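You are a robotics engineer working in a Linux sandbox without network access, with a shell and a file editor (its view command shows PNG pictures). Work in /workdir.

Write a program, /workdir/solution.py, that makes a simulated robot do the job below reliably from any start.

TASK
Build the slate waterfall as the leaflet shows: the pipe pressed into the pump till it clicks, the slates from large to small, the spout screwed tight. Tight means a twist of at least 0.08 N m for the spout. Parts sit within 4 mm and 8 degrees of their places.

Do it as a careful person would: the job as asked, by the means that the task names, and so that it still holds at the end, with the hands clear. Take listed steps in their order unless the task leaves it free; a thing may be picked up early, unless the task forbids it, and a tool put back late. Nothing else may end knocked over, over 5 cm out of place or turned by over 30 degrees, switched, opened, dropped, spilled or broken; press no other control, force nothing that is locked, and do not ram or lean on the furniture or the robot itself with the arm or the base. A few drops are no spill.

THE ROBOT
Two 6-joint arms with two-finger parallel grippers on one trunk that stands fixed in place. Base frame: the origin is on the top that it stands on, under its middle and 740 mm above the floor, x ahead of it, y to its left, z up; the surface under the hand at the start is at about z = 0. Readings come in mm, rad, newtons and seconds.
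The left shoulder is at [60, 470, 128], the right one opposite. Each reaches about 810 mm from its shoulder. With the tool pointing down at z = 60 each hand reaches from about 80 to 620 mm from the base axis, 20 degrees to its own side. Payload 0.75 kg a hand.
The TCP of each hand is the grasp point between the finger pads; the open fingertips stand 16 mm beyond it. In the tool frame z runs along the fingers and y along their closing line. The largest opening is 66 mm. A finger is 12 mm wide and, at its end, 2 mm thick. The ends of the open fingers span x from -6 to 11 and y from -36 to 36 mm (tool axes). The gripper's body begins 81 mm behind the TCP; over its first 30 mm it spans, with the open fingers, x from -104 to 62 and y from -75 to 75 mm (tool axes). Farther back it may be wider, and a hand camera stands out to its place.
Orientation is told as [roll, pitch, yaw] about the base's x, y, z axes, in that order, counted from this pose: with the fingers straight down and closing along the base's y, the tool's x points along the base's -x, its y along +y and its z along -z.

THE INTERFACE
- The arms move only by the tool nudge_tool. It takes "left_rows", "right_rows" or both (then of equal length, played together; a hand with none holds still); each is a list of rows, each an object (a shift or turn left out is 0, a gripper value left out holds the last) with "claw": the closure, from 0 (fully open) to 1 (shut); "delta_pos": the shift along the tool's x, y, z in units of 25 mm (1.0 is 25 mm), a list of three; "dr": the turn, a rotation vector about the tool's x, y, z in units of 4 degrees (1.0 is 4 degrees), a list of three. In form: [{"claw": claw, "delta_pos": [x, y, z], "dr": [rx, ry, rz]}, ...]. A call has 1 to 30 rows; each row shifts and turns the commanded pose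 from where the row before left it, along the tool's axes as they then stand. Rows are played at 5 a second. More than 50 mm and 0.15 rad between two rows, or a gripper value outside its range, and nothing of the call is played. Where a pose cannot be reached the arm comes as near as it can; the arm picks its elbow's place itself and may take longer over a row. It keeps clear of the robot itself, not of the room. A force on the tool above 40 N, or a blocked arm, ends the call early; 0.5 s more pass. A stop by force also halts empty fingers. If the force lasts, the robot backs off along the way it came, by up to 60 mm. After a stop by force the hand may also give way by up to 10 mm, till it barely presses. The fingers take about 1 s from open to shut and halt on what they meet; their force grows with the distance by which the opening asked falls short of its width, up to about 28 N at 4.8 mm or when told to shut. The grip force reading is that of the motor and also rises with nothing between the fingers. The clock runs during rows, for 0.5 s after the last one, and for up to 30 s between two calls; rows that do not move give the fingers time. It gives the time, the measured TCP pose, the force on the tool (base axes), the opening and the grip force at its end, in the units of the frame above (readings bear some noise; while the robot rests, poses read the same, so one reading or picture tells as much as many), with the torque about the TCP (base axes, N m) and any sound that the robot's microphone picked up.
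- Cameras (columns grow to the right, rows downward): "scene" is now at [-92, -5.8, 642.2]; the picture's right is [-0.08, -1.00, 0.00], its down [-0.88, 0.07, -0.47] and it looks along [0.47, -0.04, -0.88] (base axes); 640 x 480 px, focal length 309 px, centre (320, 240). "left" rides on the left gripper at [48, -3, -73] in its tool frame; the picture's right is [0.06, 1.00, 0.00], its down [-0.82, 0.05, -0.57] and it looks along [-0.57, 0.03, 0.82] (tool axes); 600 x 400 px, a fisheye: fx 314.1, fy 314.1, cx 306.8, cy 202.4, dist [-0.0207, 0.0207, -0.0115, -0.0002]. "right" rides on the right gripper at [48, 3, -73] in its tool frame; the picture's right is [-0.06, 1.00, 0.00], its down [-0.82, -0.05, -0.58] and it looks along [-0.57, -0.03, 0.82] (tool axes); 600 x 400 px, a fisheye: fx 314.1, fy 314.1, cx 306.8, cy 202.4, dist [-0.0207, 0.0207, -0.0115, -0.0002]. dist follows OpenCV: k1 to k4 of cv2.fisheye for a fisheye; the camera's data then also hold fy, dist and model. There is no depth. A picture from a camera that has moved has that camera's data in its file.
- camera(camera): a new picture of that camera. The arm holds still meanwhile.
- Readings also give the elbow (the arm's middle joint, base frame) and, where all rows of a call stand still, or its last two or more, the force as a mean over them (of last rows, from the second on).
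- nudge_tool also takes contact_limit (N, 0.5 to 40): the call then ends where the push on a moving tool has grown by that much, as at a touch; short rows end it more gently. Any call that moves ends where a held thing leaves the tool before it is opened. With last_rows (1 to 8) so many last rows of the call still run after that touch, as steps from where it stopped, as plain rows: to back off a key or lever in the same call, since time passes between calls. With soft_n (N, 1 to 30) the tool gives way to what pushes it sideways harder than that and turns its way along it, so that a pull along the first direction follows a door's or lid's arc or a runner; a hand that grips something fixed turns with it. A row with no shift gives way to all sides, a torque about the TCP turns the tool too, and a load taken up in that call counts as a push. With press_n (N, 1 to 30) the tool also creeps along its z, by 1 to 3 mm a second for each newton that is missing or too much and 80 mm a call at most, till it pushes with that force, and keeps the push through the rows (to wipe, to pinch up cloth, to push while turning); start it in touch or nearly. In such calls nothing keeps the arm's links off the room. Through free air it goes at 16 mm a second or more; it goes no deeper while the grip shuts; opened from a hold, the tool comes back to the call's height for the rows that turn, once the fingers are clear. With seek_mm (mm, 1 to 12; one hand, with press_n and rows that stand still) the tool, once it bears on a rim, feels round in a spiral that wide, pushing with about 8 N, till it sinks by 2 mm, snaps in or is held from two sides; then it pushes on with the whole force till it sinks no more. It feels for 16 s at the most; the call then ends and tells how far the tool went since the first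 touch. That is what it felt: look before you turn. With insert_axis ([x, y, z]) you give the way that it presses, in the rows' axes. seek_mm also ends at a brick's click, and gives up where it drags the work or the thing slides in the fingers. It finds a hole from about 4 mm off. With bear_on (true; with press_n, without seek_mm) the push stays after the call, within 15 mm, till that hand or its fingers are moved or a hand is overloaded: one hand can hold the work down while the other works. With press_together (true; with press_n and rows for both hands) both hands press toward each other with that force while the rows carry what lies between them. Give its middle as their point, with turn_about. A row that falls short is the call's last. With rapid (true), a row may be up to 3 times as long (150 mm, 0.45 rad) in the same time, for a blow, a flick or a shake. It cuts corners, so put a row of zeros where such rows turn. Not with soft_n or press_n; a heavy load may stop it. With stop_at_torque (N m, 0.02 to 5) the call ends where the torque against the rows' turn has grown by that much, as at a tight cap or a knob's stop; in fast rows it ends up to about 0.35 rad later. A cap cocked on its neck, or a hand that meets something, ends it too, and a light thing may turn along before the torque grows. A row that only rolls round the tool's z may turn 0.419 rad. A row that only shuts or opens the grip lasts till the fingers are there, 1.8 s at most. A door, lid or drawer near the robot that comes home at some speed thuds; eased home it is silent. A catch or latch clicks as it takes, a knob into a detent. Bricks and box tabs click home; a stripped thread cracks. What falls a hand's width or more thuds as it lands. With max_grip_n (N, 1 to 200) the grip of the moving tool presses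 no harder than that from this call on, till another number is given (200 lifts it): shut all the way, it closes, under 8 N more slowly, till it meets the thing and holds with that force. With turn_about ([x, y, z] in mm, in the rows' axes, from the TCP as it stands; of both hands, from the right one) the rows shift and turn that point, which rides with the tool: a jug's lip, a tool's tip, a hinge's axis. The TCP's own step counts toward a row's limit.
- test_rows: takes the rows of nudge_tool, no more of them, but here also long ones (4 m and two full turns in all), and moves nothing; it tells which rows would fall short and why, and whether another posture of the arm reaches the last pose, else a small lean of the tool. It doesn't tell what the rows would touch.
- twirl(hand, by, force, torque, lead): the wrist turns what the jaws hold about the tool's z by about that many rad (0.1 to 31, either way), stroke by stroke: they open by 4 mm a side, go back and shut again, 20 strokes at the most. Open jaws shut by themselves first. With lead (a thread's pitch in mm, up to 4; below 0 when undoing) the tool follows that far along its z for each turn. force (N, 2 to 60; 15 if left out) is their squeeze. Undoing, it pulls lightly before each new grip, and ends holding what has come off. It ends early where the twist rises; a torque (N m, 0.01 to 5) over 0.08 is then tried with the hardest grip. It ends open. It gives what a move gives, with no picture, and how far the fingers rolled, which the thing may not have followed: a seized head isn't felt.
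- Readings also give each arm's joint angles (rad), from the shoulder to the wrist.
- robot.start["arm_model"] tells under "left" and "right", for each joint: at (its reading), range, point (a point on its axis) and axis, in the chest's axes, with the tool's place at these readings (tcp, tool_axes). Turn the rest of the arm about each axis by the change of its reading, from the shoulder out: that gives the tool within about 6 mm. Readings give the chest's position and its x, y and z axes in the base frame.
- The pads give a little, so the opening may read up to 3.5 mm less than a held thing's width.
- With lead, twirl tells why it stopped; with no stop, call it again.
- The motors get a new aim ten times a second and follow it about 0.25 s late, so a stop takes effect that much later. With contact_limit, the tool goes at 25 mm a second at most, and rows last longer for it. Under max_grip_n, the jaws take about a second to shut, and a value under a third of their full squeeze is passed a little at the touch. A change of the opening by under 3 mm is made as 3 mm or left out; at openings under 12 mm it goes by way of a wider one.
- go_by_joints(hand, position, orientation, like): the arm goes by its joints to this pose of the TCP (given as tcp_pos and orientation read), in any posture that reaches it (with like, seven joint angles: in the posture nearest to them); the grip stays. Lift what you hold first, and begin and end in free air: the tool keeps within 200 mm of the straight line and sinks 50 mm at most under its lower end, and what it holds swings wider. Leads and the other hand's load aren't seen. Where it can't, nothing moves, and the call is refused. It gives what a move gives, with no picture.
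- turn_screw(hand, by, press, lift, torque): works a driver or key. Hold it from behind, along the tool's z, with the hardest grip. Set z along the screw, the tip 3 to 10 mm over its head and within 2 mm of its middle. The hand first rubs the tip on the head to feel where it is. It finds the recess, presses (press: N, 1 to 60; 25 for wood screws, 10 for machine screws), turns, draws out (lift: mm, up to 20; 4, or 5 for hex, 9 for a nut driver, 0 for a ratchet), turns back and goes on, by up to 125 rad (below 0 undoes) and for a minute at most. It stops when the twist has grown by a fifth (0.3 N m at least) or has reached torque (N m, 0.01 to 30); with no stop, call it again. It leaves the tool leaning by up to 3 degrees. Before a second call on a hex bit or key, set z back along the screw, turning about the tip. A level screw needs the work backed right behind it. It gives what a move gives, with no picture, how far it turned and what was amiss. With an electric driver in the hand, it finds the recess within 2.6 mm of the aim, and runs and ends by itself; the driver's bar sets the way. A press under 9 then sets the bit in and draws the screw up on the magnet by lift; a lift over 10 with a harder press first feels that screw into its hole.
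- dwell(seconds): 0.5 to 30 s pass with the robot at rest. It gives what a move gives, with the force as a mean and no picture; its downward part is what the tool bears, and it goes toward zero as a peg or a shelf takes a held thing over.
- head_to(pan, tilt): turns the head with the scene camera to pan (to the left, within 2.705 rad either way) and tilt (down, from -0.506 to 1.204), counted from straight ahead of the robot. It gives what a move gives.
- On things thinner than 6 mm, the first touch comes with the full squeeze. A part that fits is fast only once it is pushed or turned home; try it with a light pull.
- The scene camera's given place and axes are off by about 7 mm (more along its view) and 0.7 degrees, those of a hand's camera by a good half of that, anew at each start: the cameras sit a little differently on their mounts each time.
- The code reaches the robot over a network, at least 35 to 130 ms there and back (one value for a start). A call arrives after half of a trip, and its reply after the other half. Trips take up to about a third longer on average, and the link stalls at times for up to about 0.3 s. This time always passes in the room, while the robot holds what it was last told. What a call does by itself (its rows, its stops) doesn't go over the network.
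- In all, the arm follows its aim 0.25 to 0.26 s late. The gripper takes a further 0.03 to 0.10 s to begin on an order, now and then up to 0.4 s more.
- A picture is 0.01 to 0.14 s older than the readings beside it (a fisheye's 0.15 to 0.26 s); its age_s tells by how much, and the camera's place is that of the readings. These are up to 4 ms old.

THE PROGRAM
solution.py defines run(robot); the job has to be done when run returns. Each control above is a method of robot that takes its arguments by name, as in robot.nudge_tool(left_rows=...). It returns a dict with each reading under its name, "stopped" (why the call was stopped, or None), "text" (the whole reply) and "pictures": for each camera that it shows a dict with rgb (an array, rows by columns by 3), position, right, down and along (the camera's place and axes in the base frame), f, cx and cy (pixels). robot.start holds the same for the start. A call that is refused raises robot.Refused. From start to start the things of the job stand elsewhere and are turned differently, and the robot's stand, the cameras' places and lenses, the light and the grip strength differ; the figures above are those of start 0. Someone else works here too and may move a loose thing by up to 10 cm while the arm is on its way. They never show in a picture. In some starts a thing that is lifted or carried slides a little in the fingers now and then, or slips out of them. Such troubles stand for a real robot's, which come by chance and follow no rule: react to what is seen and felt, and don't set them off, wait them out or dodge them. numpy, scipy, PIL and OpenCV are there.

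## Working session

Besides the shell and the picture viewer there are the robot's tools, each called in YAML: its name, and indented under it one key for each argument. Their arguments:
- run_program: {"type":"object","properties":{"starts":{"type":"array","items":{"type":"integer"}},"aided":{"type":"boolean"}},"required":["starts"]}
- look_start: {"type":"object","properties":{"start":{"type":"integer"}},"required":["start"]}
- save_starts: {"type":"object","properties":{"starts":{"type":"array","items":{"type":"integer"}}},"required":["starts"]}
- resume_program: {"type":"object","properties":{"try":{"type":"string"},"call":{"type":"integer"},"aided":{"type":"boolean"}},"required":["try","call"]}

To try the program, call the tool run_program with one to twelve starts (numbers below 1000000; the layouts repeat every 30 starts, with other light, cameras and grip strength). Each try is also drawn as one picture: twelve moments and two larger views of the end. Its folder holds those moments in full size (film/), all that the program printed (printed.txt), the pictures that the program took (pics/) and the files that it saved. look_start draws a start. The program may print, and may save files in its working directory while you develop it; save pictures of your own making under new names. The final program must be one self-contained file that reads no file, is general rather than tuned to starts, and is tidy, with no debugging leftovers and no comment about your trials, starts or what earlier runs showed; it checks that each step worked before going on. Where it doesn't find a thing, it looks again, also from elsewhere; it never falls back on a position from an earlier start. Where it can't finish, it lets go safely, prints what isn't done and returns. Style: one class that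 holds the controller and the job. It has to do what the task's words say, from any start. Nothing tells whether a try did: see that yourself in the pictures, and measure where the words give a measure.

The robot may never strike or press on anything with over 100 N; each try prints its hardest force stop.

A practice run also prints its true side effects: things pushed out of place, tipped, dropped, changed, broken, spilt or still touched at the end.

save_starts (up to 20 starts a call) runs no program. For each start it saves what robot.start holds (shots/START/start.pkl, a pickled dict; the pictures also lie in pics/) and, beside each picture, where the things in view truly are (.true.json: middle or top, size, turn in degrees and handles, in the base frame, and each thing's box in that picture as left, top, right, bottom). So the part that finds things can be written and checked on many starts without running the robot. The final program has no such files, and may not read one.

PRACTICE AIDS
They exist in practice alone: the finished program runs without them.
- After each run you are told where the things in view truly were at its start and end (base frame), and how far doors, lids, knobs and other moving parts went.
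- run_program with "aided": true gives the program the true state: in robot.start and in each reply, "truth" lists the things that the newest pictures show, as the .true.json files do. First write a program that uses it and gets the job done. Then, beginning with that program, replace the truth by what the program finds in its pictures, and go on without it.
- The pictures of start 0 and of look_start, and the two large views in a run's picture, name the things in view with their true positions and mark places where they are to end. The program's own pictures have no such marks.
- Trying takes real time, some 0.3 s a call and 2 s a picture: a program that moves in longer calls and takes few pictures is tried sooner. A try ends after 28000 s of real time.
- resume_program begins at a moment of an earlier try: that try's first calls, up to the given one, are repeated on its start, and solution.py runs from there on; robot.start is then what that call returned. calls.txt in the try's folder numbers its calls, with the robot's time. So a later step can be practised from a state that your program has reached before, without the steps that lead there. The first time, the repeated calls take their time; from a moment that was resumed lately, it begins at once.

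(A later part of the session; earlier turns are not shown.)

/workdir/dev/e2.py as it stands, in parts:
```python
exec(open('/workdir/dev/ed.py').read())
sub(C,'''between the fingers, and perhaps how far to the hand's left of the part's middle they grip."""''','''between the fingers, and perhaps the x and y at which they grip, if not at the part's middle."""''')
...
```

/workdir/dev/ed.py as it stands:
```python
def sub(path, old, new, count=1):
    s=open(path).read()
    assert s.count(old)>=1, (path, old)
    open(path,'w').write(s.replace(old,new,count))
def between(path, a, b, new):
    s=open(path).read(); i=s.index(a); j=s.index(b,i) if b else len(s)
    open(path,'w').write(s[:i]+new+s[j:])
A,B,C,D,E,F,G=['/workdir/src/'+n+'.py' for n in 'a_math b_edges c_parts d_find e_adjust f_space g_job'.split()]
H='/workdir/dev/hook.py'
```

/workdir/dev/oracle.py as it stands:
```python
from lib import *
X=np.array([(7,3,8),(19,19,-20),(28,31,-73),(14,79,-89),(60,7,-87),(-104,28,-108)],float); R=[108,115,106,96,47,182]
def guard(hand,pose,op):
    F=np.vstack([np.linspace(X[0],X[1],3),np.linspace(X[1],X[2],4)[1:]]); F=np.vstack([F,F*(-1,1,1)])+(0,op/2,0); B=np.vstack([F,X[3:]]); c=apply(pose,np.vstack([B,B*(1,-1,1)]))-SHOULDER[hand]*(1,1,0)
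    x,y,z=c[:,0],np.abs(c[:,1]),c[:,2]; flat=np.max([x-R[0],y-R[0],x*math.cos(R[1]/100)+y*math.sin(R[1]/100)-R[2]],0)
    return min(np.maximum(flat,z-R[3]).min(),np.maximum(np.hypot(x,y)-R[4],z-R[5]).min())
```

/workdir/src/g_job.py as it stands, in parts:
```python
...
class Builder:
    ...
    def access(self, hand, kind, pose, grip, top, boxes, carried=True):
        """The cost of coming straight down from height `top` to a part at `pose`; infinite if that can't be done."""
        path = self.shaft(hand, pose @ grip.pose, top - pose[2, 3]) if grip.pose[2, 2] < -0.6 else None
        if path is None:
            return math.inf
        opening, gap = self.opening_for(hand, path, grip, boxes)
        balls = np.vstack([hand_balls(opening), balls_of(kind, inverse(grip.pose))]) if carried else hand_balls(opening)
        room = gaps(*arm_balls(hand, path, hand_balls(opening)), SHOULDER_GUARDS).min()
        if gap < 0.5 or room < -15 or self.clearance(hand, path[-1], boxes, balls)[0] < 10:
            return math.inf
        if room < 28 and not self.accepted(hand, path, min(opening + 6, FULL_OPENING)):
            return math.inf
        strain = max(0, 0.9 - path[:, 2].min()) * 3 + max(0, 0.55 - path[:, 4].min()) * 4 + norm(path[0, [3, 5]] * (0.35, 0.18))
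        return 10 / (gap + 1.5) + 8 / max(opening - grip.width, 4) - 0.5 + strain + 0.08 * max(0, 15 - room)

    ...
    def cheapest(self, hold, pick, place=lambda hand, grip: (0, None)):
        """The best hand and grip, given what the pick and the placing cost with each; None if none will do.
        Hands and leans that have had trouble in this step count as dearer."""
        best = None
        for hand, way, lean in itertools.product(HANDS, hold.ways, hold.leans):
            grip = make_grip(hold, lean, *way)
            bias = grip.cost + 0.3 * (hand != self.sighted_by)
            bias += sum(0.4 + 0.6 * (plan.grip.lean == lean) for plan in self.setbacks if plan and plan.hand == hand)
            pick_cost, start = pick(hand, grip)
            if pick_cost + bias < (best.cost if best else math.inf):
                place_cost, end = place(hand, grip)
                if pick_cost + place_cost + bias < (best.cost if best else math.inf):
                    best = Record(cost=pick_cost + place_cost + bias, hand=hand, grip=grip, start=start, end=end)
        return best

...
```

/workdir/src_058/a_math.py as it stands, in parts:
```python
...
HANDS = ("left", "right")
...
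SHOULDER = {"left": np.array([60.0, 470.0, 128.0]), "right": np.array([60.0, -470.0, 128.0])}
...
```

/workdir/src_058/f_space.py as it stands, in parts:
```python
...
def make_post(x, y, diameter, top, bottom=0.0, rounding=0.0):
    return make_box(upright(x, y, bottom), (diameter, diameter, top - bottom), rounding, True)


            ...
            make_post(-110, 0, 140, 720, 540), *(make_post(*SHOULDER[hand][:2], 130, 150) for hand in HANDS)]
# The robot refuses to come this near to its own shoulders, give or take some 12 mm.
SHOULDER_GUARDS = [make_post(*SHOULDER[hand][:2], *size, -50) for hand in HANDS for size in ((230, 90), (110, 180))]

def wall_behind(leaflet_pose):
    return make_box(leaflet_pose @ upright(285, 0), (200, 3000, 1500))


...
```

```bash
cd /workdir; cat > /tmp/e7.py <<'EOF'
exec(open('/workdir/dev/ed.py').read())
between(F,'# The robot refuses to come','def wall_behind','''# The robot refuses to come this near to its own trunk and shoulders, give or take some 12 mm.
GUARDS = [make_post(0, 0, 124, 120, -50),
          *(make_post(*SHOULDER[hand][:2], *size, -50) for hand in HANDS for size in ((230, 90), (110, 180)))]


''')
s=open(G).read().replace('SHOULDER_GUARDS','GUARDS'); open(G,'w').write(s)
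sub(G,'''            bias = grip.cost + 0.3 * (hand != self.sighted_by)
            bias += sum(0.4 + 0.6 * (plan.grip.lean == lean) for plan in self.setbacks if plan and plan.hand == hand)
''','''            troubled = [plan.grip.lean for plan in self.setbacks if plan and plan.hand == hand]
            bias = grip.cost + 0.3 * (hand != self.sighted_by) + 0.4 * len(troubled) + 0.6 * troubled.count(lean) ** 2
''')
EOF
python3 /tmp/e7.py; cd dev; (python3 plan.py $(seq 2 15) > /tmp/p1.txt & python3 plan.py $(seq 16 29) > /tmp/p2.txt; wait); cat /tmp/p1.txt /tmp/p2.txt | cut -c1-260
```

```text
2 basin [286.  12.] -85 tests 412 ?spou
3 basin [328.  -9.] -89 tests 51 ?spou
4 basin [327. -47.] -180 tests 241 ?spou
5 basin [316. 134.] -85 tests 293 ?spou
6 basin [335. 201.] -73 tests 1558 ?spou
7 basin [217. 177.] 157 tests 528 ?spou
8 basin [324. -34.] -87 tests 41 ?spou
9 basin [299.  54.] -26 tests 650 ?spou
10 basin [300.   7.] -95 tests 68 small slate(260,-360) w44 l24 c1.6 g10/338; smallest slate(216,-453) w40 l46 c3.0 g10/326; ?spou
11 basin [310. 112.] -87 tests 445 ?spou
12 basin [305. -10.] -90 tests 144 ?spou
13 basin [206.  77.] 19 tests 212 spacer(184,-406) w24 l24 c3.0 g5/362; ?spou
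14 basin [320.   2.] -88 tests 313 ?spou
15 basin [385. 252.] -89 tests 345 ?spou
16 basin [323.  87.] -88 tests 229 ?spou
17 basin [320. 157.] -91 tests 564 largest slate*(183,101) w60 l24 c8.6 g188/45; ?spou
18 basin [307.  45.] -87 tests 160 ?spou
19 basin [374.  29.] -180 tests 296 ?spou
20 basin [270.  -2.] -88 tests 226 ?spou
21 basin [272.  67.] -92 tests 268 ?spou
22 basin [306.  61.] 10 tests 235 ?spou
23 basin [305.  90.] -90 tests 151 ?spou
24 basin [299.  84.] -76 tests 107 ?spou
25 basin [345.  80.] -96 tests 193 ?spou
26 basin [305. -10.] -90 tests 86 ?spou
27 basin [247. -31.] -3 tests 169 ?spou
28 basin [256. 133.] -174 tests 274 jacket(149,318) w50 l30 c3.0 g9/189; largest slate*(135,-5) w56 l10 c7.7 g279/300; ?spou
29 basin [204.  35.] 172 tests 171 NONE largest slate(35,-315); ?spou
```

```bash
cd /workdir && ./build.sh && wc -l solution.py src/*.py && cat src/g_job.py | sed -n 1,420p
```

```text
  2309 solution.py
   237 src/a_math.py
   215 src/b_edges.py
   178 src/c_parts.py
   119 src/d_find.py
    59 src/e_adjust.py
   107 src/f_space.py
  1232 src/g_job.py
  4456 total


# ---------------------------------------------------------------- the job
# Trouble that a step can recover from is raised as a RuntimeError.

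PARKED = {hand: backward(hand, make_pose((115, side * 665, 300), tool_axes(side * 1.3)))
          for hand, side in zip(HANDS, (1, -1))}
SCENE_PANS = (-0.4, 0.05, 0.5)
CLUTTER_HEIGHT = 70
TRAVEL_HEIGHT = 100
CALIBRATION_VIEWS = ((0, 60, 330), (0, 85, 300), (-60, 65, 300), (60, 65, 300), (0, 42, 280), (-115, 70, 280),
                     (115, 70, 280), (-85, 45, 260), (85, 45, 260), (30, 40, 380), (-30, 40, 380), (0, 70, 400),
                     (0, 35, 450), (-40, 50, 330), (40, 50, 330), (160, 65, 280), (25, 35, 300), (-25, 35, 300),
                     (20, 50, 420), (-20, 50, 420), (40, 26, 350), (-20, 26, 430), (0, 26, 300), (0, 35, 360),
                     (0, 40, 480, 35), (0, 40, 480, -35), (0, 28, 420, 35), (0, 28, 420, -35), (25, 28, 480),
                     (-25, 28, 480), (0, 45, 520), (10, 35, 380, 25), (-10, 35, 380, -25))
TAP_OFFSETS = np.array([(0.5 * math.cos(2.4 * k), 0.35 * math.sin(2.4 * k), 0) for k in range(30)]) * np.sqrt(np.arange(30))[:, None]
SINKS = [upright(0, 0, z) for z in (0, -4, -8, 4)]
SHIFTS = [upright(x, 0) for x in (5, -5)] + [upright(0, 0, 0, angle) for angle in np.radians([3, -3, 6, -6, 10, -10, 16, -16])]
SWINGS = [upright(0, 0, 8) @ make_pose(rotation=turn(1, angle)) @ upright(0, 0, -8)
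          for size in (0.12, 0.26, 0.4, 0.55) for angle in (size, -size)]
PAD = np.array([2.5, 0, 11])
PUSHES = (8, 15, 20, 25, 30)
STROKE_LEANS = np.radians([0, 10, 18, 26, 34, 42])
STROKE_STEP = math.radians(12)
MOST_TURN = 6 * 2 * math.pi
ATTEMPTS = 7


def leanings(pose):
    """The ways in which the pipe may lean from this foot."""
    return [make_pose(pose[:3, 3], from_rotvec([*lean, 0]) @ turn(2, yaw_of(pose)))
            for lean in [(0, 0), *circle(0.04, count=6), *circle(0.08, count=12)]]


def doubts(thing):
    """What one view leaves open, as poses to start from and a spread: how the pipe leans in its stand,
    or how far along its length, and which way round, a fallen part lies."""
    shape = SHAPES[thing.kind]
    if thing.kind == "pipe":
        return leanings(thing.pose), [1, 1, 0, 0.03, 0.03, 0]
    return [thing.pose @ upright(share * shape.size[0], 0, 0, yaw) for share in np.linspace(-0.25, 0.25, 11)
            for yaw in (0, math.pi)], slide_spread(shape)


def resists(twists):
    """Whether the last few twists, noisy as they are, show a thread that is tight."""
    return any(sum(twists[-count:]) > 0.2 + 0.06 * count for count in range(1, 6))


class Builder:
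    """Drives the two arms and builds the waterfall."""

    def __init__(self, robot):
        self.robot = robot
        self.random = np.random.default_rng(0)
        self.arms = {hand: Record(calibration=np.zeros(len(CALIBRATION_SPREAD)), sightings=[], held=None, parked=False)
                     for hand in HANDS}
        self.clicked = self.tight = False
        self.basin_lost = True
        self.note(robot.start)
        for hand, arm in self.arms.items():
            arm.aim = arm.q
            arm.mount = inverse(forward(hand, arm.q)) @ make_view(robot.start["pictures"][hand]).pose
        self.leaflets, self.stands, self.hints, self.refuted, self.loose, self.built = [], [], [], [], [], []
        self.basin = self.sighted_by = self.plan = None
        self.overviews, self.setbacks, self.remarks, self.tested = [], [], [], {}
        self.regions = dict.fromkeys(KIT, TABLE)
        self.wall = wall_behind(upright(470, 0))

    # ------------------------------------------------------------ readings and moves

    def note(self, reply):
        self.clicked |= any(sound in str(reply.get("heard")) for sound in ("snap", "click"))
        for hand, arm in self.arms.items():
            axes = Rotation.from_euler("xyz", reply[f"{hand}_orientation"]).as_matrix() @ TOOL_DOWN
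            coarse = np.delete(reply[f"{hand}_joint angles"], 2) * JOINT_SIGN[hand]
            fine = backward(hand, make_pose(reply[f"{hand}_tcp_pos"], axes))
            arm.q = fine if fine is not None and np.abs(fine - coarse).max() < 0.01 else coarse
            arm.opening, arm.force = reply[f"{hand}_grip_width"], np.array(reply[f"{hand}_contact_force"])
            arm.twist = -axes[:, 2] @ reply[f"{hand}_moment"]
        return reply

    def call(self, control, **arguments):
        """Uses one of the robot's controls and notes the readings that it gives."""
        try:
            return self.note(getattr(self.robot, control)(**arguments))
        except self.robot.Refused as refusal:
            raise RuntimeError(f"the robot refused {control}: {refusal}") from None

    def tool(self, hand):
        return make_pose(*true_tool(hand, self.arms[hand].q, self.arms[hand].calibration))

    def joints_for(self, hand, pose):
        """The motor readings that truly put the tool at this pose, or None if the arm can't take it."""
        calibration = self.arms[hand].calibration
        q = backward(hand, inverse(base_error(hand, calibration)) @ pose)
        if q is None:
            return None
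        q = q - joint_errors(q - calibration[:6], calibration)
        return q if self.allowed(q) else None

    @staticmethod
    def allowed(q):
        return bool(((q > JOINT_LOW) & (q < JOINT_HIGH)).all())

    def rows_along(self, hand, poses):
        """The rows that take the commanded pose through these poses."""
        poses = [forward(hand, self.arms[hand].aim), *poses]
        return [{"delta_pos": (step[:3, 3] / 25).tolist(), "dr": (to_rotvec(step[:3, :3]) / math.radians(4)).tolist()}
                for step in (inverse(before) @ after for before, after in zip(poses, poses[1:]))]

    def play(self, hand, path):
        """Sends the arm through a list of joint vectors, one for each row; too long a step gets more rows."""
        arm, poses = self.arms[hand], []
        for before, after in zip([arm.aim, *path], path):
            step = inverse(forward(hand, before)) @ forward(hand, after)
            count = int(max(norm(step[:3, 3]) / 42, norm(to_rotvec(step[:3, :3])) / 0.125)) + 1
            poses += [forward(hand, q) for q in np.linspace(before, after, count + 1)[1:]]
        rows, arm.parked = self.rows_along(hand, poses), False
        for first in range(0, len(rows), 30):
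            reply = self.call("nudge_tool", **{f"{hand}_rows": rows[first:first + 30]})
            if reply["stopped"] or "would meet" in reply["text"]:
                arm.aim = arm.q
                raise RuntimeError(f"the {hand} arm was stopped: {reply['stopped'] or 'too near to the robot'}")
        arm.aim = path[-1]

    def accepted(self, hand, path, opening):
        """Asks the robot whether it would go down along this path of joint vectors, given from the bottom up."""
        key = (hand, *np.round(path[0], 2), round(opening))
        if key not in self.tested:
            joints = [*np.linspace(self.arms[hand].aim, path[-1], 10)[1:], *path[::-1]]
            rows = [dict(row, claw=1 - opening / FULL_OPENING)
                    for row in self.rows_along(hand, [forward(hand, q) for q in joints])]
            try:
                self.tested[key] = "fall short" not in self.robot.test_rows(**{f"{hand}_rows": rows})["text"]
            except self.robot.Refused:
                return False
        return self.tested[key]

    def sweep(self, hand, corners, pace=1.0):
        """Moves smoothly through joint vectors, straight from one to the next, and comes to rest."""
        corners = np.array([self.arms[hand].q, *corners])
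        fine = np.vstack([corners[:1], *(np.linspace(a, b, 12)[1:] for a, b in zip(corners, corners[1:]))])
        tcp, axes = chain(hand, fine)[2:]
        effort = np.maximum(norm(np.diff(tcp, axis=0)) / 33, norm(to_rotvec(axes[1:] @ axes[:-1].transpose(0, 2, 1))) / 0.1)
        along = np.r_[0, np.cumsum(effort + 1e-6)] / pace
        speeds = np.minimum(1, 0.35 * np.arange(1, math.ceil(along[-1]) + 4))
        speeds = np.minimum(speeds, speeds[::-1])
        marks = np.r_[0, np.cumsum(speeds) / speeds.sum()] * along[-1]
        path = np.stack([np.interp(marks, along, joint) for joint in fine.T], 1)
        aims = path[1:] + lead(hand, path[1:], way_of(np.diff(path, axis=0)))
        self.play(hand, [*aims, aims[-1]])

    def rezero(self, hand):
        """Sets the commanded pose anew, since rows only tell steps from it."""
        aim = self.arms[hand].aim
        pose = forward(hand, aim)
        orientation = Rotation.from_matrix(pose[:3, :3] @ TOOL_DOWN).as_euler("xyz")
        self.call("go_by_joints", hand=hand, position=pose[:3, 3].tolist(), orientation=orientation.tolist(),
                  like=np.insert(aim * JOINT_SIGN[hand], 2, 0).tolist())

    def set_opening(self, hand, opening, **options):
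        row = {"claw": float(np.clip(1 - opening / FULL_OPENING, 0, 1))}
        self.call("nudge_tool", **{f"{hand}_rows": [row, row]}, **options)

    def slide(self, hand, pose, pace=0.7):
        """Moves the tool along a straight line."""
        start = self.tool(hand)
        swivel = to_rotvec(pose[:3, :3] @ start[:3, :3].T)
        count = int(norm(pose[:3, 3] - start[:3, 3]) // 15) + 1
        path = [self.joints_for(hand, make_pose(start[:3, 3] + share * (pose - start)[:3, 3],
                                                from_rotvec(share * swivel) @ start[:3, :3]))
                for share in np.arange(1, count + 1) / count]
        if any(q is None for q in path):
            raise RuntimeError(f"the {hand} arm can't reach along its line")
        self.sweep(hand, path, pace)

    def steer(self, hand, pose, point=(0, 0, 0), held_up=math.inf):
        """One small, exact step toward a pose; tells by how much `point` of the tool has missed its place.
        If that stays less than `held_up` too high, what each joint lacks trims its lead for further steps."""
        arm, goal = self.arms[hand], self.joints_for(hand, pose)
        if goal is None:
            raise RuntimeError(f"the {hand} arm can't reach its goal")
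        way = way_of(goal - arm.q)
        shares = np.array([1 + way, 1 - way]) / 2
        self.play(hand, [goal + lead(hand, goal, way) + (shares * arm.trim).sum(0)])
        miss = apply(self.tool(hand), point) - apply(pose, point)
        if miss[2] < held_up:
            arm.trim += 0.35 * shares * np.clip(goal - arm.q, -0.008, 0.008)
        return miss

    def begin_steering(self, hand):
        self.rezero(hand)
        self.arms[hand].trim = np.zeros((2, 6))

    # ------------------------------------------------------------ free space

    def screens(self, *without):
        """The boxes of all known things but these."""
        things = [thing for thing in (*self.leaflets, *self.stands, *self.loose, *self.built)
                  if not any(thing is x for x in without)]
        return [box for thing in things for box in boxes_of(thing, any(thing is x for x in self.loose))]

    def obstacles(self, *without):
        return [*FIXTURES, self.wall, *self.screens(*without)]

    def clearance(self, hand, path, boxes, balls, floor=-100.0):
        """For each joint vector, how far the arm keeps from the boxes and above the floor."""
        path = np.atleast_2d(path)
        centres, radii = arm_balls(hand, path + joint_errors(path, self.arms[hand].calibration), balls)
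        return np.minimum(gaps(centres, radii, boxes), centres[..., 2] - radii - floor).min(1)

    def balls(self, hand):
        arm = self.arms[hand]
        return np.vstack([hand_balls(arm.opening)] + ([balls_of(arm.held.kind, arm.held.pose)] if arm.held else []))

    def route(self, hand, goal):
        """Joint vectors to pass on the way to the goal, well clear of everything; None if there is no such way."""
        start, boxes, balls = self.arms[hand].q, self.obstacles(), self.balls(hand)
        ends = self.clearance(hand, [start, goal], boxes, balls, CLUTTER_HEIGHT)
        if ends[1] < 8:
            return None
        for attempt in range(80):
            middles = [start + (goal - start) * share for share in ([], [0.5], [0.15, 0.85])[min(attempt, 2 - attempt % 2)]]
            lift = self.random.uniform(0, 0.6) * np.array([0, -1, 0, 0, 0.6, 0])
            corners = np.array([start, *(q + lift + self.random.normal(size=6) * attempt / 250 for q in middles), goal])
            if not self.allowed(corners[1:]):
                continue
            path = np.vstack([np.linspace(a, b, int(np.abs(b - a).max() / 0.05) + 3) for a, b in zip(corners, corners[1:])])
            along = np.r_[0, np.cumsum(norm(np.diff(chain(hand, path)[2], axis=0)))]
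            needed = np.minimum(np.minimum(ends[0] - 3 + 0.15 * along, ends[1] - 3 + 0.15 * (along[-1] - along)), 28)
            if (self.clearance(hand, path, boxes, balls, CLUTTER_HEIGHT) >= needed).all():
                return corners[1:]
        return None

    def travel(self, hand, goal):
        """Takes the arm to these joint angles, the other one being parked. Tells whether there was a way."""
        if goal is None:
            return False
        corners = self.route(hand, goal)
        if corners is None:
            return False
        if goal is not PARKED[hand]:
            self.park(OTHER[hand])
        self.sweep(hand, corners, 0.85 if self.arms[hand].held else 1.0)
        if np.abs(self.arms[hand].q - goal).max() > 0.05:
            self.rezero(hand)
        return True

    def park(self, hand):
        if not self.arms[hand].parked:
            if not self.travel(hand, PARKED[hand]):
                raise RuntimeError(f"the {hand} arm finds no way to its rest")
            self.arms[hand].parked = True

    # ------------------------------------------------------------ pictures

    def picture(self, hand):
        arm = self.arms[hand]
        self.call("dwell", seconds=0.5)
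        view = make_view(self.robot.camera(camera=hand)["pictures"][hand])
        fine = backward(hand, view.pose @ inverse(arm.mount))
        arm.q = fine if fine is not None and np.abs(fine - arm.q).max() < 0.01 else arm.q
        view.hand, view.q, view.mount = hand, arm.q, arm.mount
        view.pose = true_mount(arm.mount, arm.calibration)
        for side in (1, -1):
            hide(view, (FINGER_CORNERS + (0, arm.opening / 2, 0)) * (1, side, 1), 3 if arm.sightings else 15)
        view.pose = self.tool(hand) @ view.pose
        hide_robot(view, self.arms)
        return view

    def look(self, hand, point, options):
        """A picture of a point from the first of the options that the arm can take; None if it can take none.
        Each is the azimuth from the arm's own direction and the elevation in degrees, the distance, and perhaps
        an angle by which the camera aims past the point."""
        arm = self.arms[hand]
        eye = true_mount(arm.mount, arm.calibration)[:3, 3]
        outward = math.atan2(*(point - SHOULDER[hand])[1::-1])
        for option in options:
            azimuth, elevation, distance, past = (*option, 0)[:4]
            heading, slope = outward + math.radians(azimuth), math.radians(elevation)
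            axes = tool_axes(heading + math.radians(past), math.radians(65 + abs(past) / 3) - slope)
            sight = turn(2, heading) @ (math.cos(slope), 0, -math.sin(slope))
            q = self.joints_for(hand, make_pose(point - distance * sight - axes @ eye, axes))
            if q is not None and self.clearance(hand, q, self.obstacles(), self.balls(hand), CLUTTER_HEIGHT)[0] > 22 \
                    and self.travel(hand, q):
                if arm.held is None and arm.opening < FULL_OPENING - 4:
                    self.set_opening(hand, FULL_OPENING)
                return self.picture(hand)
        return None

    def look_down(self, hand, point, distance):
        options = [(azimuth, elevation, distance + extra) for elevation in (70, 60, 80, 50, 42) for extra in (0, 50, 110)
                   for azimuth in (0, 50, -50, 100, -100, 150, -150)]
        return self.look(hand, point, options)

    def look_aslant(self, hand, point, distance, side):
        """A picture from one side, a little different each time."""
        aside, higher = self.random.uniform(-1, 1, 2) * (7, 3)
        return self.look(hand, point, [(side * azimuth + aside, elevation + higher, distance + extra) for extra in (0, 40, 90)
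                                       for elevation in (50, 42, 60, 35) for azimuth in (45, 65, 30, 90, 15, 120)])

    # ------------------------------------------------------------ finding things

    def survey(self):
        """Takes stock of the table with the scene camera."""
        for hand in HANDS:
            self.park(hand)
        views = []
        for pan in SCENE_PANS:
            self.call("head_to", pan=pan, tilt=1.0)
            self.call("dwell", seconds=0.5)
            views.append(make_view(self.robot.camera(camera="scene")["pictures"]["scene"]))
            hide_robot(views[-1], self.arms)
        if not self.leaflets:
            self.locate_leaflets(views)
        self.add_hints(views)
        if self.basin_lost:
            self.locate_basin(max(gather(views, "basin"), key=lambda hint: hint.score, default=None))
        self.overviews = views
        for view in views:
            self.mark_strangers(view)

    def mark_strangers(self, view):
        """Notes for each pixel whether it shows, or lies next to, something that isn't known."""
        unexplained = Record(lens=view.lens, pose=view.pose, free=clutter(view))
        for box in (*FEET, *self.screens(), make_box(self.basin.pose, SHAPES["basin"].size)):
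            half = 1.08 * (box.half + box.rounding) + (10, 10, 1)
            hide(unexplained, apply(inverse(box.frame), prism(circle(2, count=12) if box.cylinder else rectangle(2, 2), -1, 1) * half))
        speck = np.ones((5, 5) if view.hand else (1, 1))
        solid = cv2.erode(cv2.morphologyEx(unexplained.free, cv2.MORPH_CLOSE, speck), speck)
        view.strangers = cv2.dilate(solid, np.ones((13, 13) if view.hand else (5, 5)))

    def locate_leaflets(self, views):
        """Finds the job's leaflet, which stands before the wall, and those of the kits to either side."""
        for corners in [(400, -350), (640, 550)], [(400, -1200), (640, -450)], [(230, 700), (480, 1250)]:
            hint = max(gather(views, "leaflet", corners), key=lambda hint: hint.score, default=None)
            if hint and hint.score > 0.3:
                self.leaflets.append(hint)
                if corners[0][1] < 0 < corners[1][1]:
                    self.wall = wall_behind(hint.pose)

    def locate_basin(self, hint):
        """Takes the best hint for the basin, at first or after it has been moved."""
        if hint and hint.score > 0.45:
            if self.basin is None:
                self.basin = Record(kind="basin", pose=hint.pose, step=None)
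                self.built.append(self.basin)
            self.move_work(nearest_stance("basin", hint.pose, self.basin.pose))
            self.sort_hints()
        elif self.basin is None:
            raise RuntimeError("the basin wasn't found")
        self.basin_lost = False

    def lose_basin(self, trouble):
        self.basin_lost, self.sighted_by = True, None
        raise RuntimeError(trouble)

    def wanted(self, kind):
        return KIT[standing(kind)] - sum(thing.kind == standing(kind) for thing in self.built)

    def add_hints(self, views, corners=TABLE, kinds=KIT):
        """Notes where the parts that are still wanted may be, each looked for in its own region."""
        for view in views:
            for leaflet in self.leaflets:
                hide(view, apply(leaflet.pose, LEAFLET_CORNERS), 1)
        for kind, region in self.regions.items():
            for hint in gather(views, kind, np.clip(corners, *region)) if standing(kind) in kinds and self.wanted(kind) else ():
                if sum(old.kind == kind and apart(hint, old) < 20 for old in self.refuted) < 2:
                    self.hints.append(hint)
        self.sort_hints()

    def sort_hints(self):
        """Takes the best hints that don't contradict each other for the loose things."""
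        self.loose = []
        for hint in sorted(self.hints, key=lambda hint: -hint.score):
            if hint.score > 0.45 and len(self.at_hand(standing(hint.kind))) < self.wanted(hint.kind) \
                    and not any(overlap(hint, thing) for thing in self.loose + self.built):
                self.loose.append(hint)

    def at_hand(self, kind):
        return [thing for thing in self.loose if standing(thing.kind) == kind]

    def forget(self, thing, kinds=SHAPES):
        self.hints = [hint for hint in self.hints if hint.kind not in kinds or apart(hint, thing) > 20]
        self.sort_hints()

    def nearer_hand(self, point):
        return min(HANDS, key=lambda hand: norm(point[:2] - SHOULDER[hand][:2]))

    def find(self, kind):
        """A loose thing of this kind, confirmed from close by. Looks again, and from elsewhere, as needed."""
        searches = self.searches(kind)
        while True:
            if self.at_hand(kind):
                thing = max(self.at_hand(kind), key=lambda thing: thing.score)
                if self.confirm(self.nearer_hand(thing.pose[:3, 3]), thing):
                    return thing
            elif not next(searches, False):
                raise RuntimeError(f"no {kind} was found")

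    def searches(self, kind):
        """Each turn of this generator looks for hints in one more way."""
        self.survey()
        yield True
        beyond = self.basin.pose[:2, 3] * (1, 1.2) + (130, 0)
        for x, y in [beyond, (130, 660), (230, 470), (230, -470), (380, 620), (400, 330), (150, 220), (150, -220),
                     (400, -250), (600, -250), (400, 0), (600, 330), (420, -500), (100, 0), (130, -640)]:
            self.scan(np.array([min(x, 560), y, 0.0]), kind)
            yield True

    def scan(self, point, kind):
        """Looks for parts of one kind round a point of the table."""
        self.calibrate(self.nearer_hand(point))
        view = self.look_down(self.nearer_hand(point), point, 290)
        if view:
            self.add_hints([view], point[:2] + [[-220], [220]], [kind])

    def confirm(self, hand, thing):
```

```bash
cd /workdir && sed -n 420,830p src/g_job.py
```

```text
    def confirm(self, hand, thing):
        """Looks at a thing from close by and corrects its pose. If it isn't there, what is there is noted instead."""
        self.calibrate(hand)
        shape = SHAPES[thing.kind]
        point, distance = apply(thing.pose, 0.6 * shape.size[2] * UP), 180 + 0.5 * max(shape.size)
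        side = self.random.choice((1, -1))
        view = self.look_aslant(hand, point, distance, side) if thing.kind in ("pipe", "cup", *FALLEN) else None
        view = view or self.look_down(hand, point, distance)
        found, thing.views = view and self.recognise(view, thing, 22, 180), [view] if view else []
        if found and thing.kind in ("pipe", *FALLEN):
            thing.views += filter(None, [self.look_aslant(hand, point, distance, -side)])
            result = self.best_fit(thing.views, shape, thing, *doubts(thing))
            thing.pose, found = result.pose, thing.kind == "pipe" or result.support > 0.55
        if found:
            for other in self.loose:
                if other is not thing and apart(other, thing) < 220:
                    self.recognise(view, other, 16, 12)
            for view in thing.views:
                self.mark_strangers(view)
        else:
            self.refuted.append(thing)
            self.forget(thing, [thing.kind])
            self.add_hints(thing.views[:1], thing.pose[:2, 3] + [[-140], [140]])
        return found

    def recognise(self, view, thing, reach, swivel):
        """Corrects a thing's pose if the view shows it within `reach` mm and `swivel` degrees of that pose."""
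        alike = likeness(beside_table(view), SHAPES[thing.kind])
        found = locate(view, thing.kind, thing.pose, reach, swivel, alike, self.screens(thing))
        if found.score > 0.5:
            thing.pose, thing.score = found.pose, 1 + found.score
        return found.score > 0.5

    def best_fit(self, views, shape, thing, starts, spread):
        return max((fit(views, shape, start, spread, (6, 4, 3, 2, 2), self.screens(thing)) for start in starts),
                   key=lambda result: result.support)

    # ------------------------------------------------------------ calibration and the work in progress

    def sight_basin(self, view, pose, reach):
        """The best fit of the basin near this pose, in a view whose own pose is in doubt."""
        shape, results = SHAPES["basin"], []
        for share in (-0.045, -0.015, 0.015, 0.045):
            start = shifted(pose, share * (pose[:3, 3] - view.pose[:3, 3]))
            start = search(view, shape, start, reach, np.radians(np.arange(-6, 7, 2)), motion="swing")
            results.append(fit([view], shape, start, [30, 30, 15, 0.05, 0.05, 0.1], (6, 4, 3, 2, 2), self.screens(self.basin)))
        return max(results, key=lambda result: result.support)

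    def repose(self, view):
        """Gives a hand's view the pose that follows from the calibration as it now stands."""
        arm = self.arms[view.hand]
        view.pose = make_pose(*true_tool(view.hand, view.q, arm.calibration)) @ true_mount(arm.mount, arm.calibration)

    def calibrate(self, hand):
        """Finds the errors of an arm's joints and of its camera's mount from views of the basin, once."""
        arm = self.arms[hand]
        if arm.sightings:
            return
        site, views, sightings = make_site(self.basin.pose, 1.5 if self.sighted_by else 15), [], []
        arm.calibration[:] = 0
        for option in CALIBRATION_VIEWS:
            view = self.look(hand, apply(upright(*site.place), 30 * UP), [option]) if len(views) < 9 else None
            result = view and self.sight_basin(view, upright(*site.place), 30 if len(views) > 1 else 60)
            if result and result.support > 0.62 and result.seen > 0.4:
                views.append(view)
                sightings.append(make_sighting(result.matches[0], site))
                adjust(sightings, arm.calibration)
        for index, view in enumerate(views):
            self.repose(view)
            result = fit([view], SHAPES["basin"], upright(*site.place), [5, 5, 5, 0.02, 0.02, 0.02], (4, 3, 2, 2), self.screens(self.basin))
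            if result.support > 0.62:
                sightings[index] = make_sighting(result.matches[0], site)
        while len(sightings) >= 5:
            errors = adjust(sightings, arm.calibration)
            if max(errors) < 0.7:
                arm.sightings = sightings
                if self.sighted_by is None:
                    self.move_work(upright(*site.place))
                return
            del sightings[np.argmax(errors)]
        arm.calibration[:] = 0
        self.lose_basin(f"the {hand} hand's views of the basin don't agree")

    def move_work(self, pose):
        """Gives the basin a new pose, and all that is built in it."""
        change = pose @ inverse(self.basin.pose)
        for thing in self.built:
            thing.pose = pose if thing is self.basin else change @ thing.pose

    def part(self, kind):
        return next((thing for thing in self.built if thing.kind == kind), None)

    def inspect(self, hand):
        """Two views of the work from different sides. They update the basin, the calibration and the pipe."""
        self.calibrate(hand)
        arm, shape, pipe = self.arms[hand], SHAPES["basin"], self.part("pipe")
        point, distance = (apply(self.basin.pose, 130 * UP), 215) if pipe else (apply(self.basin.pose, 35 * UP), 210)
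        views = []
        for side in (1, -1):
            view = self.look_aslant(hand, point, distance, side)
            if view is None:
                raise RuntimeError(f"the {hand} hand can't get a view of the basin")
            views.append(view)
        starts = [self.basin.pose, *(search(view, shape, self.basin.pose, 12, np.radians([-2, -1, 0, 1, 2])) for view in views)]
        self.move_work(max((fit(views, shape, start, slide_spread(shape), screens=self.screens(self.basin)) for start in starts),
                           key=lambda result: result.support).pose)
        site = make_site(self.basin.pose)
        results = [fit([view], shape, self.basin.pose, [2, 2, 2, 0.01, 0.01, 0.01], screens=self.screens(self.basin))
                   for view in views]
        if min(result.support for result in results) < 0.55:
            self.lose_basin("the basin isn't where it was")
        arm.sightings += [make_sighting(result.matches[0], site) for result in results]
        adjust(arm.sightings, arm.calibration)
        self.move_work(upright(*site.place))
        for view in views:
            self.repose(view)
        self.sighted_by = hand
        watched = ("pump",) if not pipe else ("deck",) if self.part("spout") else ("deck", "pipe")
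        for thing in self.built[1:]:
            if thing is self.built[-1] or thing.kind in watched:
                self.measure(views, thing)

    def measure(self, views, thing):
        """Fits a built part, starting from its place, and notes whether it is seen there."""
        shape = SHAPES.get(f"built {thing.kind}", SHAPES[thing.kind])
        starts = [nearest_stance(thing.kind, self.goal(thing.step), thing.pose)]
        spread = [2, 2, 2, 0.02, 0.02, 0 if shape.round else 0.08]
        if thing.kind == "pipe":
            starts, spread = leanings(starts[0]), [0.7, 0.7, 0.7, 0.03, 0.03, 0]
        if thing.kind == "spout":
            starts = [search(view, shape, shifted(starts[0], rise * UP), 14) for rise in (0, 3.5, 7) for view in views]
        result = self.best_fit(views, shape, thing, starts, spread)
        thing.seen, thing.views = result.support > 0.45, views
        thing.pose = result.pose if thing.seen else starts[0]

    # ------------------------------------------------------------ choosing a grip

    def opening_for(self, hand, path, grip, boxes):
        """How wide the fingers may open round a part along this path, and how far the arm then keeps from the boxes."""
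        for spare in (16, 11, 7):
            opening = min(grip.width + spare, FULL_OPENING) if grip.width else 0
            gap = self.clearance(hand, path, boxes, hand_balls(opening)).min()
            if gap > 3 or gap < -5:
                break
        return opening, gap

    def shaft(self, hand, tool, height):
        """The joint vectors from just under this pose of the tool up by `height`; None if the arm can't take them."""
        path = [self.joints_for(hand, shifted(tool, rise * UP)) for rise in np.linspace(-3, height, 4)]
        return None if any(q is None for q in path) else np.array(path)

    def access(self, hand, kind, pose, grip, top, boxes, carried=True):
        """The cost of coming straight down from height `top` to a part at `pose`; infinite if that can't be done."""
        path = self.shaft(hand, pose @ grip.pose, top - pose[2, 3]) if grip.pose[2, 2] < -0.6 else None
        if path is None:
            return math.inf
        opening, gap = self.opening_for(hand, path, grip, boxes)
        balls = np.vstack([hand_balls(opening), balls_of(kind, inverse(grip.pose))]) if carried else hand_balls(opening)
        room = gaps(*arm_balls(hand, path, hand_balls(opening)), GUARDS).min()
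        if gap < 0.5 or room < -15 or self.clearance(hand, path[-1], boxes, balls)[0] < 10:
            return math.inf
        if room < 28 and not self.accepted(hand, path, min(opening + 6, FULL_OPENING)):
            return math.inf
        strain = max(0, 0.9 - path[:, 2].min()) * 3 + max(0, 0.55 - path[:, 4].min()) * 4 + norm(path[0, [3, 5]] * (0.35, 0.18))
        return 10 / (gap + 1.5) + 8 / max(opening - grip.width, 4) - 0.5 + strain + 0.08 * max(0, 15 - room)

    def best_pick(self, hand, thing, grip):
        """The cheapest (cost, stance) for taking a loose thing with this grip."""
        boxes = self.obstacles(thing)
        return min(((self.access(hand, thing.kind, pose, grip, TRAVEL_HEIGHT, boxes) + self.crowding(thing, pose, grip), pose)
                    for pose in stances(thing.kind, thing.pose)), key=lambda option: option[0])

    def crowding(self, thing, pose, grip):
        """A cost for unknown things that show where the hand would come down; close views count the most."""
        balls = hand_balls(min(grip.width + 16, FULL_OPENING))
        points = (apply(pose @ grip.pose, balls[:, :3])[:, None] + (balls[:, 3, None, None] + 3) * UNDERSIDE).reshape(-1, 3)
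        points = points[points[:, 2] < CLUTTER_HEIGHT]
        strange, shown = np.zeros(len(points)), 0.05
        for view in (*getattr(thing, "views", ()), *self.overviews):
            uv = pixels(view, points)
            weight = sample(view.free, uv) * (1 if view.hand else 0.1)
            strange, shown = strange + weight * sample(view.strangers, uv), shown + weight
        return 1.5 * np.sort(strange / shown * np.minimum(1, (CLUTTER_HEIGHT - points[:, 2]) / 30))[-6:].sum()

    def best_place(self, hand, step, grip, pose=None, top=None):
        """The cheapest (cost, stance) for setting a part in its place with this grip, or for gripping it at `pose`."""
        boxes, carried, top = self.surroundings(step), pose is None, top or self.hover_height(step)
        pose = shifted(self.goal(step), (step.rest - step.place[2, 3]) * UP) if carried else pose
        return min(((self.access(hand, step.kind, stance, grip, top, boxes, carried), stance)
                    for stance in stances(step.kind, pose)), key=lambda option: option[0])

    def surroundings(self, step):
        """What the hand has to keep clear of at a part's place."""
        beside = ("basin", "cup") if step.kind in ("pipe", "spout") else ("basin", "cup", "pipe")
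        return self.obstacles(*(thing for thing in self.built if thing.kind not in beside or thing.step is step))

    @staticmethod
    def hover_height(step):
        return PIPE_TOP + 25 if step.guide == "pipe" else TRAVEL_HEIGHT + 20 * (step.kind == "cup")

    def goal(self, step):
        """Where a part is to end: over the middle of its guide, and turned with the basin."""
        base = self.part("deck").pose if step.guide == "deck" else self.basin.pose
        goal = upright(*base[:2, 3], 0, yaw_of(base)) @ step.place
        if step.guide == "pump":
            pump = self.part("pump").pose
            goal = upright(*apply(pump, 34 * UP)[:2], goal[2, 3], yaw_of(pump))
        return self.on_pipe(goal) if step.guide == "pipe" else goal

    def on_pipe(self, pose):
        """The pose, shifted sideways onto the pipe's axis."""
        pipe = self.part("pipe").pose
        along = np.clip((pose[2, 3] + 5 - pipe[2, 3]) / pipe[2, 2], 0, 158)
        return make_pose(np.r_[apply(pipe, along * UP)[:2], pose[2, 3]], pose[:3, :3])

    def cheapest(self, hold, pick, place=lambda hand, grip: (0, None)):
        """The best hand and grip, given what the pick and the placing cost with each; None if none will do.
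        Hands and leans that have had trouble in this step count as dearer."""
        best = None
        for hand, way, lean in itertools.product(HANDS, hold.ways, hold.leans):
            grip = make_grip(hold, lean, *way)
            troubled = [plan.grip.lean for plan in self.setbacks if plan and plan.hand == hand]
            bias = grip.cost + 0.3 * (hand != self.sighted_by) + 0.4 * len(troubled) + 0.6 * troubled.count(lean) ** 2
            pick_cost, start = pick(hand, grip)
            if pick_cost + bias < (best.cost if best else math.inf):
                place_cost, end = place(hand, grip)
                if pick_cost + place_cost + bias < (best.cost if best else math.inf):
                    best = Record(cost=pick_cost + place_cost + bias, hand=hand, grip=grip, start=start, end=end)
        return best

    def plan_direct(self, thing, step):
        return self.cheapest(HOLDS[thing.kind], lambda hand, grip: self.best_pick(hand, thing, grip),
                             lambda hand, grip: self.best_place(hand, step, righted(thing.kind, grip)))

    def free_spots(self, thing):
        """Places on the table that are clear of everything and near to both arms, the best first."""
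        shape, boxes = SHAPES[thing.kind], self.obstacles(thing)
        radius = math.hypot(*shape.size[:2]) / 2
        spots = table_grid(25, [(75, -325), (450, 326)])
        room = gaps(spots + 12 * UP, radius, boxes + [make_box(self.basin.pose, SHAPES["basin"].size)])
        reach = np.max([norm(spots[:, :2] - SHOULDER[hand][:2]) for hand in HANDS], axis=0)
        strewn = sum(sample(blur(view.strangers, 0.25 * radius + 3), pixels(view, spots)) for view in self.overviews) / 3
        merit = np.where(room > 20, np.minimum(room, 70) - 0.3 * reach - 150 * strewn, -math.inf)
        for _ in range(8):
            if merit.max() > -math.inf:
                spot = spots[merit.argmax()]
                merit[norm(spots - spot) < 70] = -math.inf
                yield [Record(kind=thing.kind, pose=upright(*spot, yaw))
                       for yaw in np.radians(np.arange(0, 360 / shape.symmetry, 45))]

    def plan_relay(self, thing, step):
        """A move to a free spot on the table from which the thing can be taken to its place."""
        def pick(hand, grip):
            return self.best_pick(hand, thing, grip)

        best, hold = None, HOLDS[thing.kind]
        usual = self.cheapest(hold, pick)
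        makeshift = thing.kind in MAKESHIFTS and (not usual or usual.cost > 5) and self.cheapest(MAKESHIFTS[thing.kind], pick)
        if makeshift and (not usual or makeshift.cost + 2 < usual.cost):
            hold = MAKESHIFTS[thing.kind]
        for spot in self.free_spots(thing) if thing.kind != "pipe" and (usual or makeshift) else ():
            for there in spot:
                first = self.cheapest(hold, pick, lambda hand, grip: self.best_pick(hand, there, grip))
                second = first and self.plan_direct(there, step)
                if second and (best is None or first.cost + second.cost < best.cost):
                    best, best.cost = first, first.cost + second.cost
            if best and best.cost < 6:
                break
        return best

    def plan_drag(self, slate):
        """A straight pull, with the shut fingertips in a slate's hole, to where there is more room round it."""
        boxes, points, options = self.obstacles(slate), balls_of(slate.kind, slate.pose)[:, :3], []
        for way in level(np.vstack([circle(2 * length, count=16) for length in (70, 120)]), 0):
            end, room = slate.pose[:3, 3] + way, gaps(points + np.linspace((0, 0, 0), way, 7)[:, None], 0, boxes).min(1)
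            if room.min() > min(room[0], 6) - 1 and end[0] > 40:
                reach = max(norm(end[:2] - SHOULDER[hand][:2]) for hand in HANDS)
                options.append((min(room[-1], gaps(end, 0, GUARDS) - 30, 50) - 0.1 * (reach + norm(way)), way))
        for _, way in sorted(options, key=lambda option: -option[0])[:6]:
            def pull(hand, grip):
                return min(((sum(self.access(hand, slate.kind, pose, grip, TRAVEL_HEIGHT, boxes, False)
                                 for pose in (stance, shifted(stance, way))), stance)
                            for stance in stances(slate.kind, slate.pose)), key=lambda option: option[0])

            plan = self.cheapest(HOOK, pull)
            if plan:
                plan.end = shifted(plan.start, way)
                return plan
        return None

    # ------------------------------------------------------------ taking hold

    def approach(self, thing, plan, top):
        """Brings the open fingers down round a thing, from where it would hang at height `top`. Returns its stance."""
        def tool(rise):
            return thing.pose @ upright(0, 0, rise) @ stance @ plan.grip.pose

        hand, self.plan, stance = plan.hand, plan, inverse(thing.pose) @ plan.start
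        if not any(self.travel(hand, self.joints_for(hand, tool(top + extra - plan.start[2, 3]))) for extra in (0, 30, 60)):
            raise RuntimeError(f"the {hand} arm finds no way to the {thing.kind}")
        self.slide(hand, tool(52))
        self.begin_steering(hand)
        self.sight_closely(self.picture(hand), thing)
        self.open_round(hand, tool(0), plan.grip, thing)
        for rise in (40, 30, 22, 15, 9, 4, 0):
            if self.steer(hand, tool(rise), PAD)[2] > 4 and self.arms[hand].force[2] > 7:
                raise RuntimeError(f"the fingers met something on their way to the {thing.kind}")
        return thing.pose @ stance

    def sight_closely(self, view, thing):
        """Corrects a thing's pose by a view from just over it, together with its earlier views if they agree."""
        shape, wobble = SHAPES[thing.kind], 0.02 * (thing.kind == "pipe")
        spread = np.array([3, 3, 1.5, wobble, wobble, 0 if shape.round else 0.05])
        starts = [thing.pose, search(view, shape, thing.pose, 7)]
        joint = self.best_fit([*thing.views, view], shape, thing, starts, spread)
        alone = self.best_fit([view], shape, thing, starts, spread * (1, 1, 0.4, 0.3, 0.3, 1))
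        if alone.support < 0.4:
            raise RuntimeError(f"the {thing.kind} isn't where it was")
        thing.pose = joint.pose if joint.matches[-1].agree.mean() > alone.support - 0.1 else alone.pose

    def open_round(self, hand, tool, grip, thing):
        """Opens the fingers as wide as is safe round a thing, for the tool at this pose and above it."""
        step, path = getattr(thing, "step", None), self.shaft(hand, tool, 50)
        boxes = self.surroundings(step) if step else self.obstacles(thing)
        self.set_opening(hand, self.opening_for(hand, self.arms[hand].q if path is None else path, grip, boxes)[0])

    def shut(self, hand, grip, kind):
        self.set_opening(hand, 0, max_grip_n=grip.squeeze)
        self.call("dwell", seconds=0.7)
        if not max(min(grip.width, SHAPES[kind].size[1]) - 7, 2) < self.arms[hand].opening < grip.width + 4:
            raise RuntimeError(f"the fingers didn't get the {kind}")

    def pick(self, thing, plan, top=TRAVEL_HEIGHT):
        """Takes a thing and lifts it to height `top`."""
        hand, arm = plan.hand, self.arms[plan.hand]
        stance = self.approach(thing, plan, max(top, thing.pose[2, 3] + 52))
        self.shut(hand, plan.grip, thing.kind)
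        arm.held = Record(kind=thing.kind, pose=inverse(self.tool(hand)) @ stance, width=arm.opening, grip=plan.grip,
                          support=None)
        arm.held.pose[1, 3] = inverse(plan.grip.pose)[1, 3]
        if thing.kind == "pipe":
            self.clicked = False
            self.stands = [Record(kind="stand", pose=upright(*stance[:2, 3], 0, yaw_of(stance)))]
        self.built = [other for other in self.built if other is not thing]
        self.forget(thing)
        self.rise(hand, top - thing.pose[2, 3])
        self.check_hold(hand)

    def drag(self, slate, plan):
        """Hooks the shut fingertips into a slate's hole and pulls it over the table."""
        start = self.approach(slate, plan, TRAVEL_HEIGHT) @ plan.grip.pose
        way = (plan.end - plan.start)[:3, 3] * (1, 1, 0)
        for step in np.linspace((0, 0, 0), way, int(norm(way) / 6))[1:]:
            if norm(self.steer(plan.hand, shifted(start, step), PAD)[:2]) > 6:
                raise RuntimeError(f"the {slate.kind} doesn't follow the pull")
            slate.pose[:2, 3] = plan.start[:2, 3] + step[:2]
        self.rise(plan.hand, TRAVEL_HEIGHT)

    def plan_regrip(self, thing, hold, top, **placing):
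        """A plan for gripping a part that is built in, with a hand that has inspected it."""
        def pick(hand, grip):
            return self.best_place(hand, thing.step, grip, thing.pose, top)

        plan = self.cheapest(HOLDS[hold], pick, **placing)
        if plan is None:
            raise RuntimeError(f"no hand can reach the {thing.kind} in its place")
        if plan.hand != self.sighted_by:
            self.inspect(plan.hand)
            plan.start = nearest_stance(thing.kind, thing.pose, plan.start)
        return plan

    def check_hold(self, hand, free=True):
        """Sees that the part is still in the fingers, and how it lies there. Most likely it has stayed or slid
        along its height; where it hangs `free`, a shift or a swing can be seen too."""
        arm = self.arms[hand]
        held, shape = arm.held, SHAPES.get(f"held {arm.held.kind}", SHAPES[arm.held.kind])
        view = self.picture(hand)
        if arm.opening < held.width - 5:
            raise RuntimeError(f"the {held.kind} has slipped out of the fingers")
        tool, screens, usual = self.tool(hand), self.screens(), held.support or 0.75
        loose = np.array([2, 2, 2, 0.05, 0.05, 0 if shape.round else 0.05])
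        firm = loose * (0, 1, 1, 1, 0, 0) if held.kind in ("pipe", "spacer", "spout") else loose

        def fitted(pose, spread, reaches=(10, 7, 5, 3, 2, 2)):
            return fit([view], shape, tool @ pose, spread, reaches, screens)

        best = fitted(held.pose, firm) if held.support is None else fitted(held.pose, 0.03 * firm, (2, 2))
        enough, shown = np.clip(best.support + 0.3, 0.5, usual - 0.15), 0.6 * best.seen
        slid = [held.pose @ sink for sink in SINKS]
        turned = [swing @ held.pose for swing in SWINGS] + [held.pose @ shift for shift in SHIFTS] if free else []
        for starts, spread, margin in (slid, firm, 0.08), (turned, loose, 0.15):
            rivals = [fitted(start, spread) for start in starts if best.support < usual - 0.15]
            best = max([best, *(rival for rival in rivals if rival.seen > shown
                                and rival.support > max(best.support + margin, enough))], key=lambda result: result.support)
        if best.support > min(enough, usual - 0.2):
            held.pose, held.support = inverse(tool) @ best.pose, np.clip(best.support, 0.7, 0.9)
        held.askew = best.support < 0.35 or norm(to_rotvec((held.pose @ held.grip.pose)[:3, :3])) > 0.2
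        return view

    def held_pose(self, hand):
        return self.tool(hand) @ self.arms[hand].held.pose

    def rise(self, hand, height):
        self.slide(hand, shifted(self.tool(hand), height * UP))

    def let_go(self, hand, thing, top):
        """Opens the fingers a little and draws the hand straight up, till it is as if the thing hung at `top`."""
        arm, height = self.arms[hand], self.held_pose(hand)[2, 3]
        self.open_round(hand, self.tool(hand), arm.held.grip, thing)
        arm.held = None
        self.rise(hand, top - height)
```

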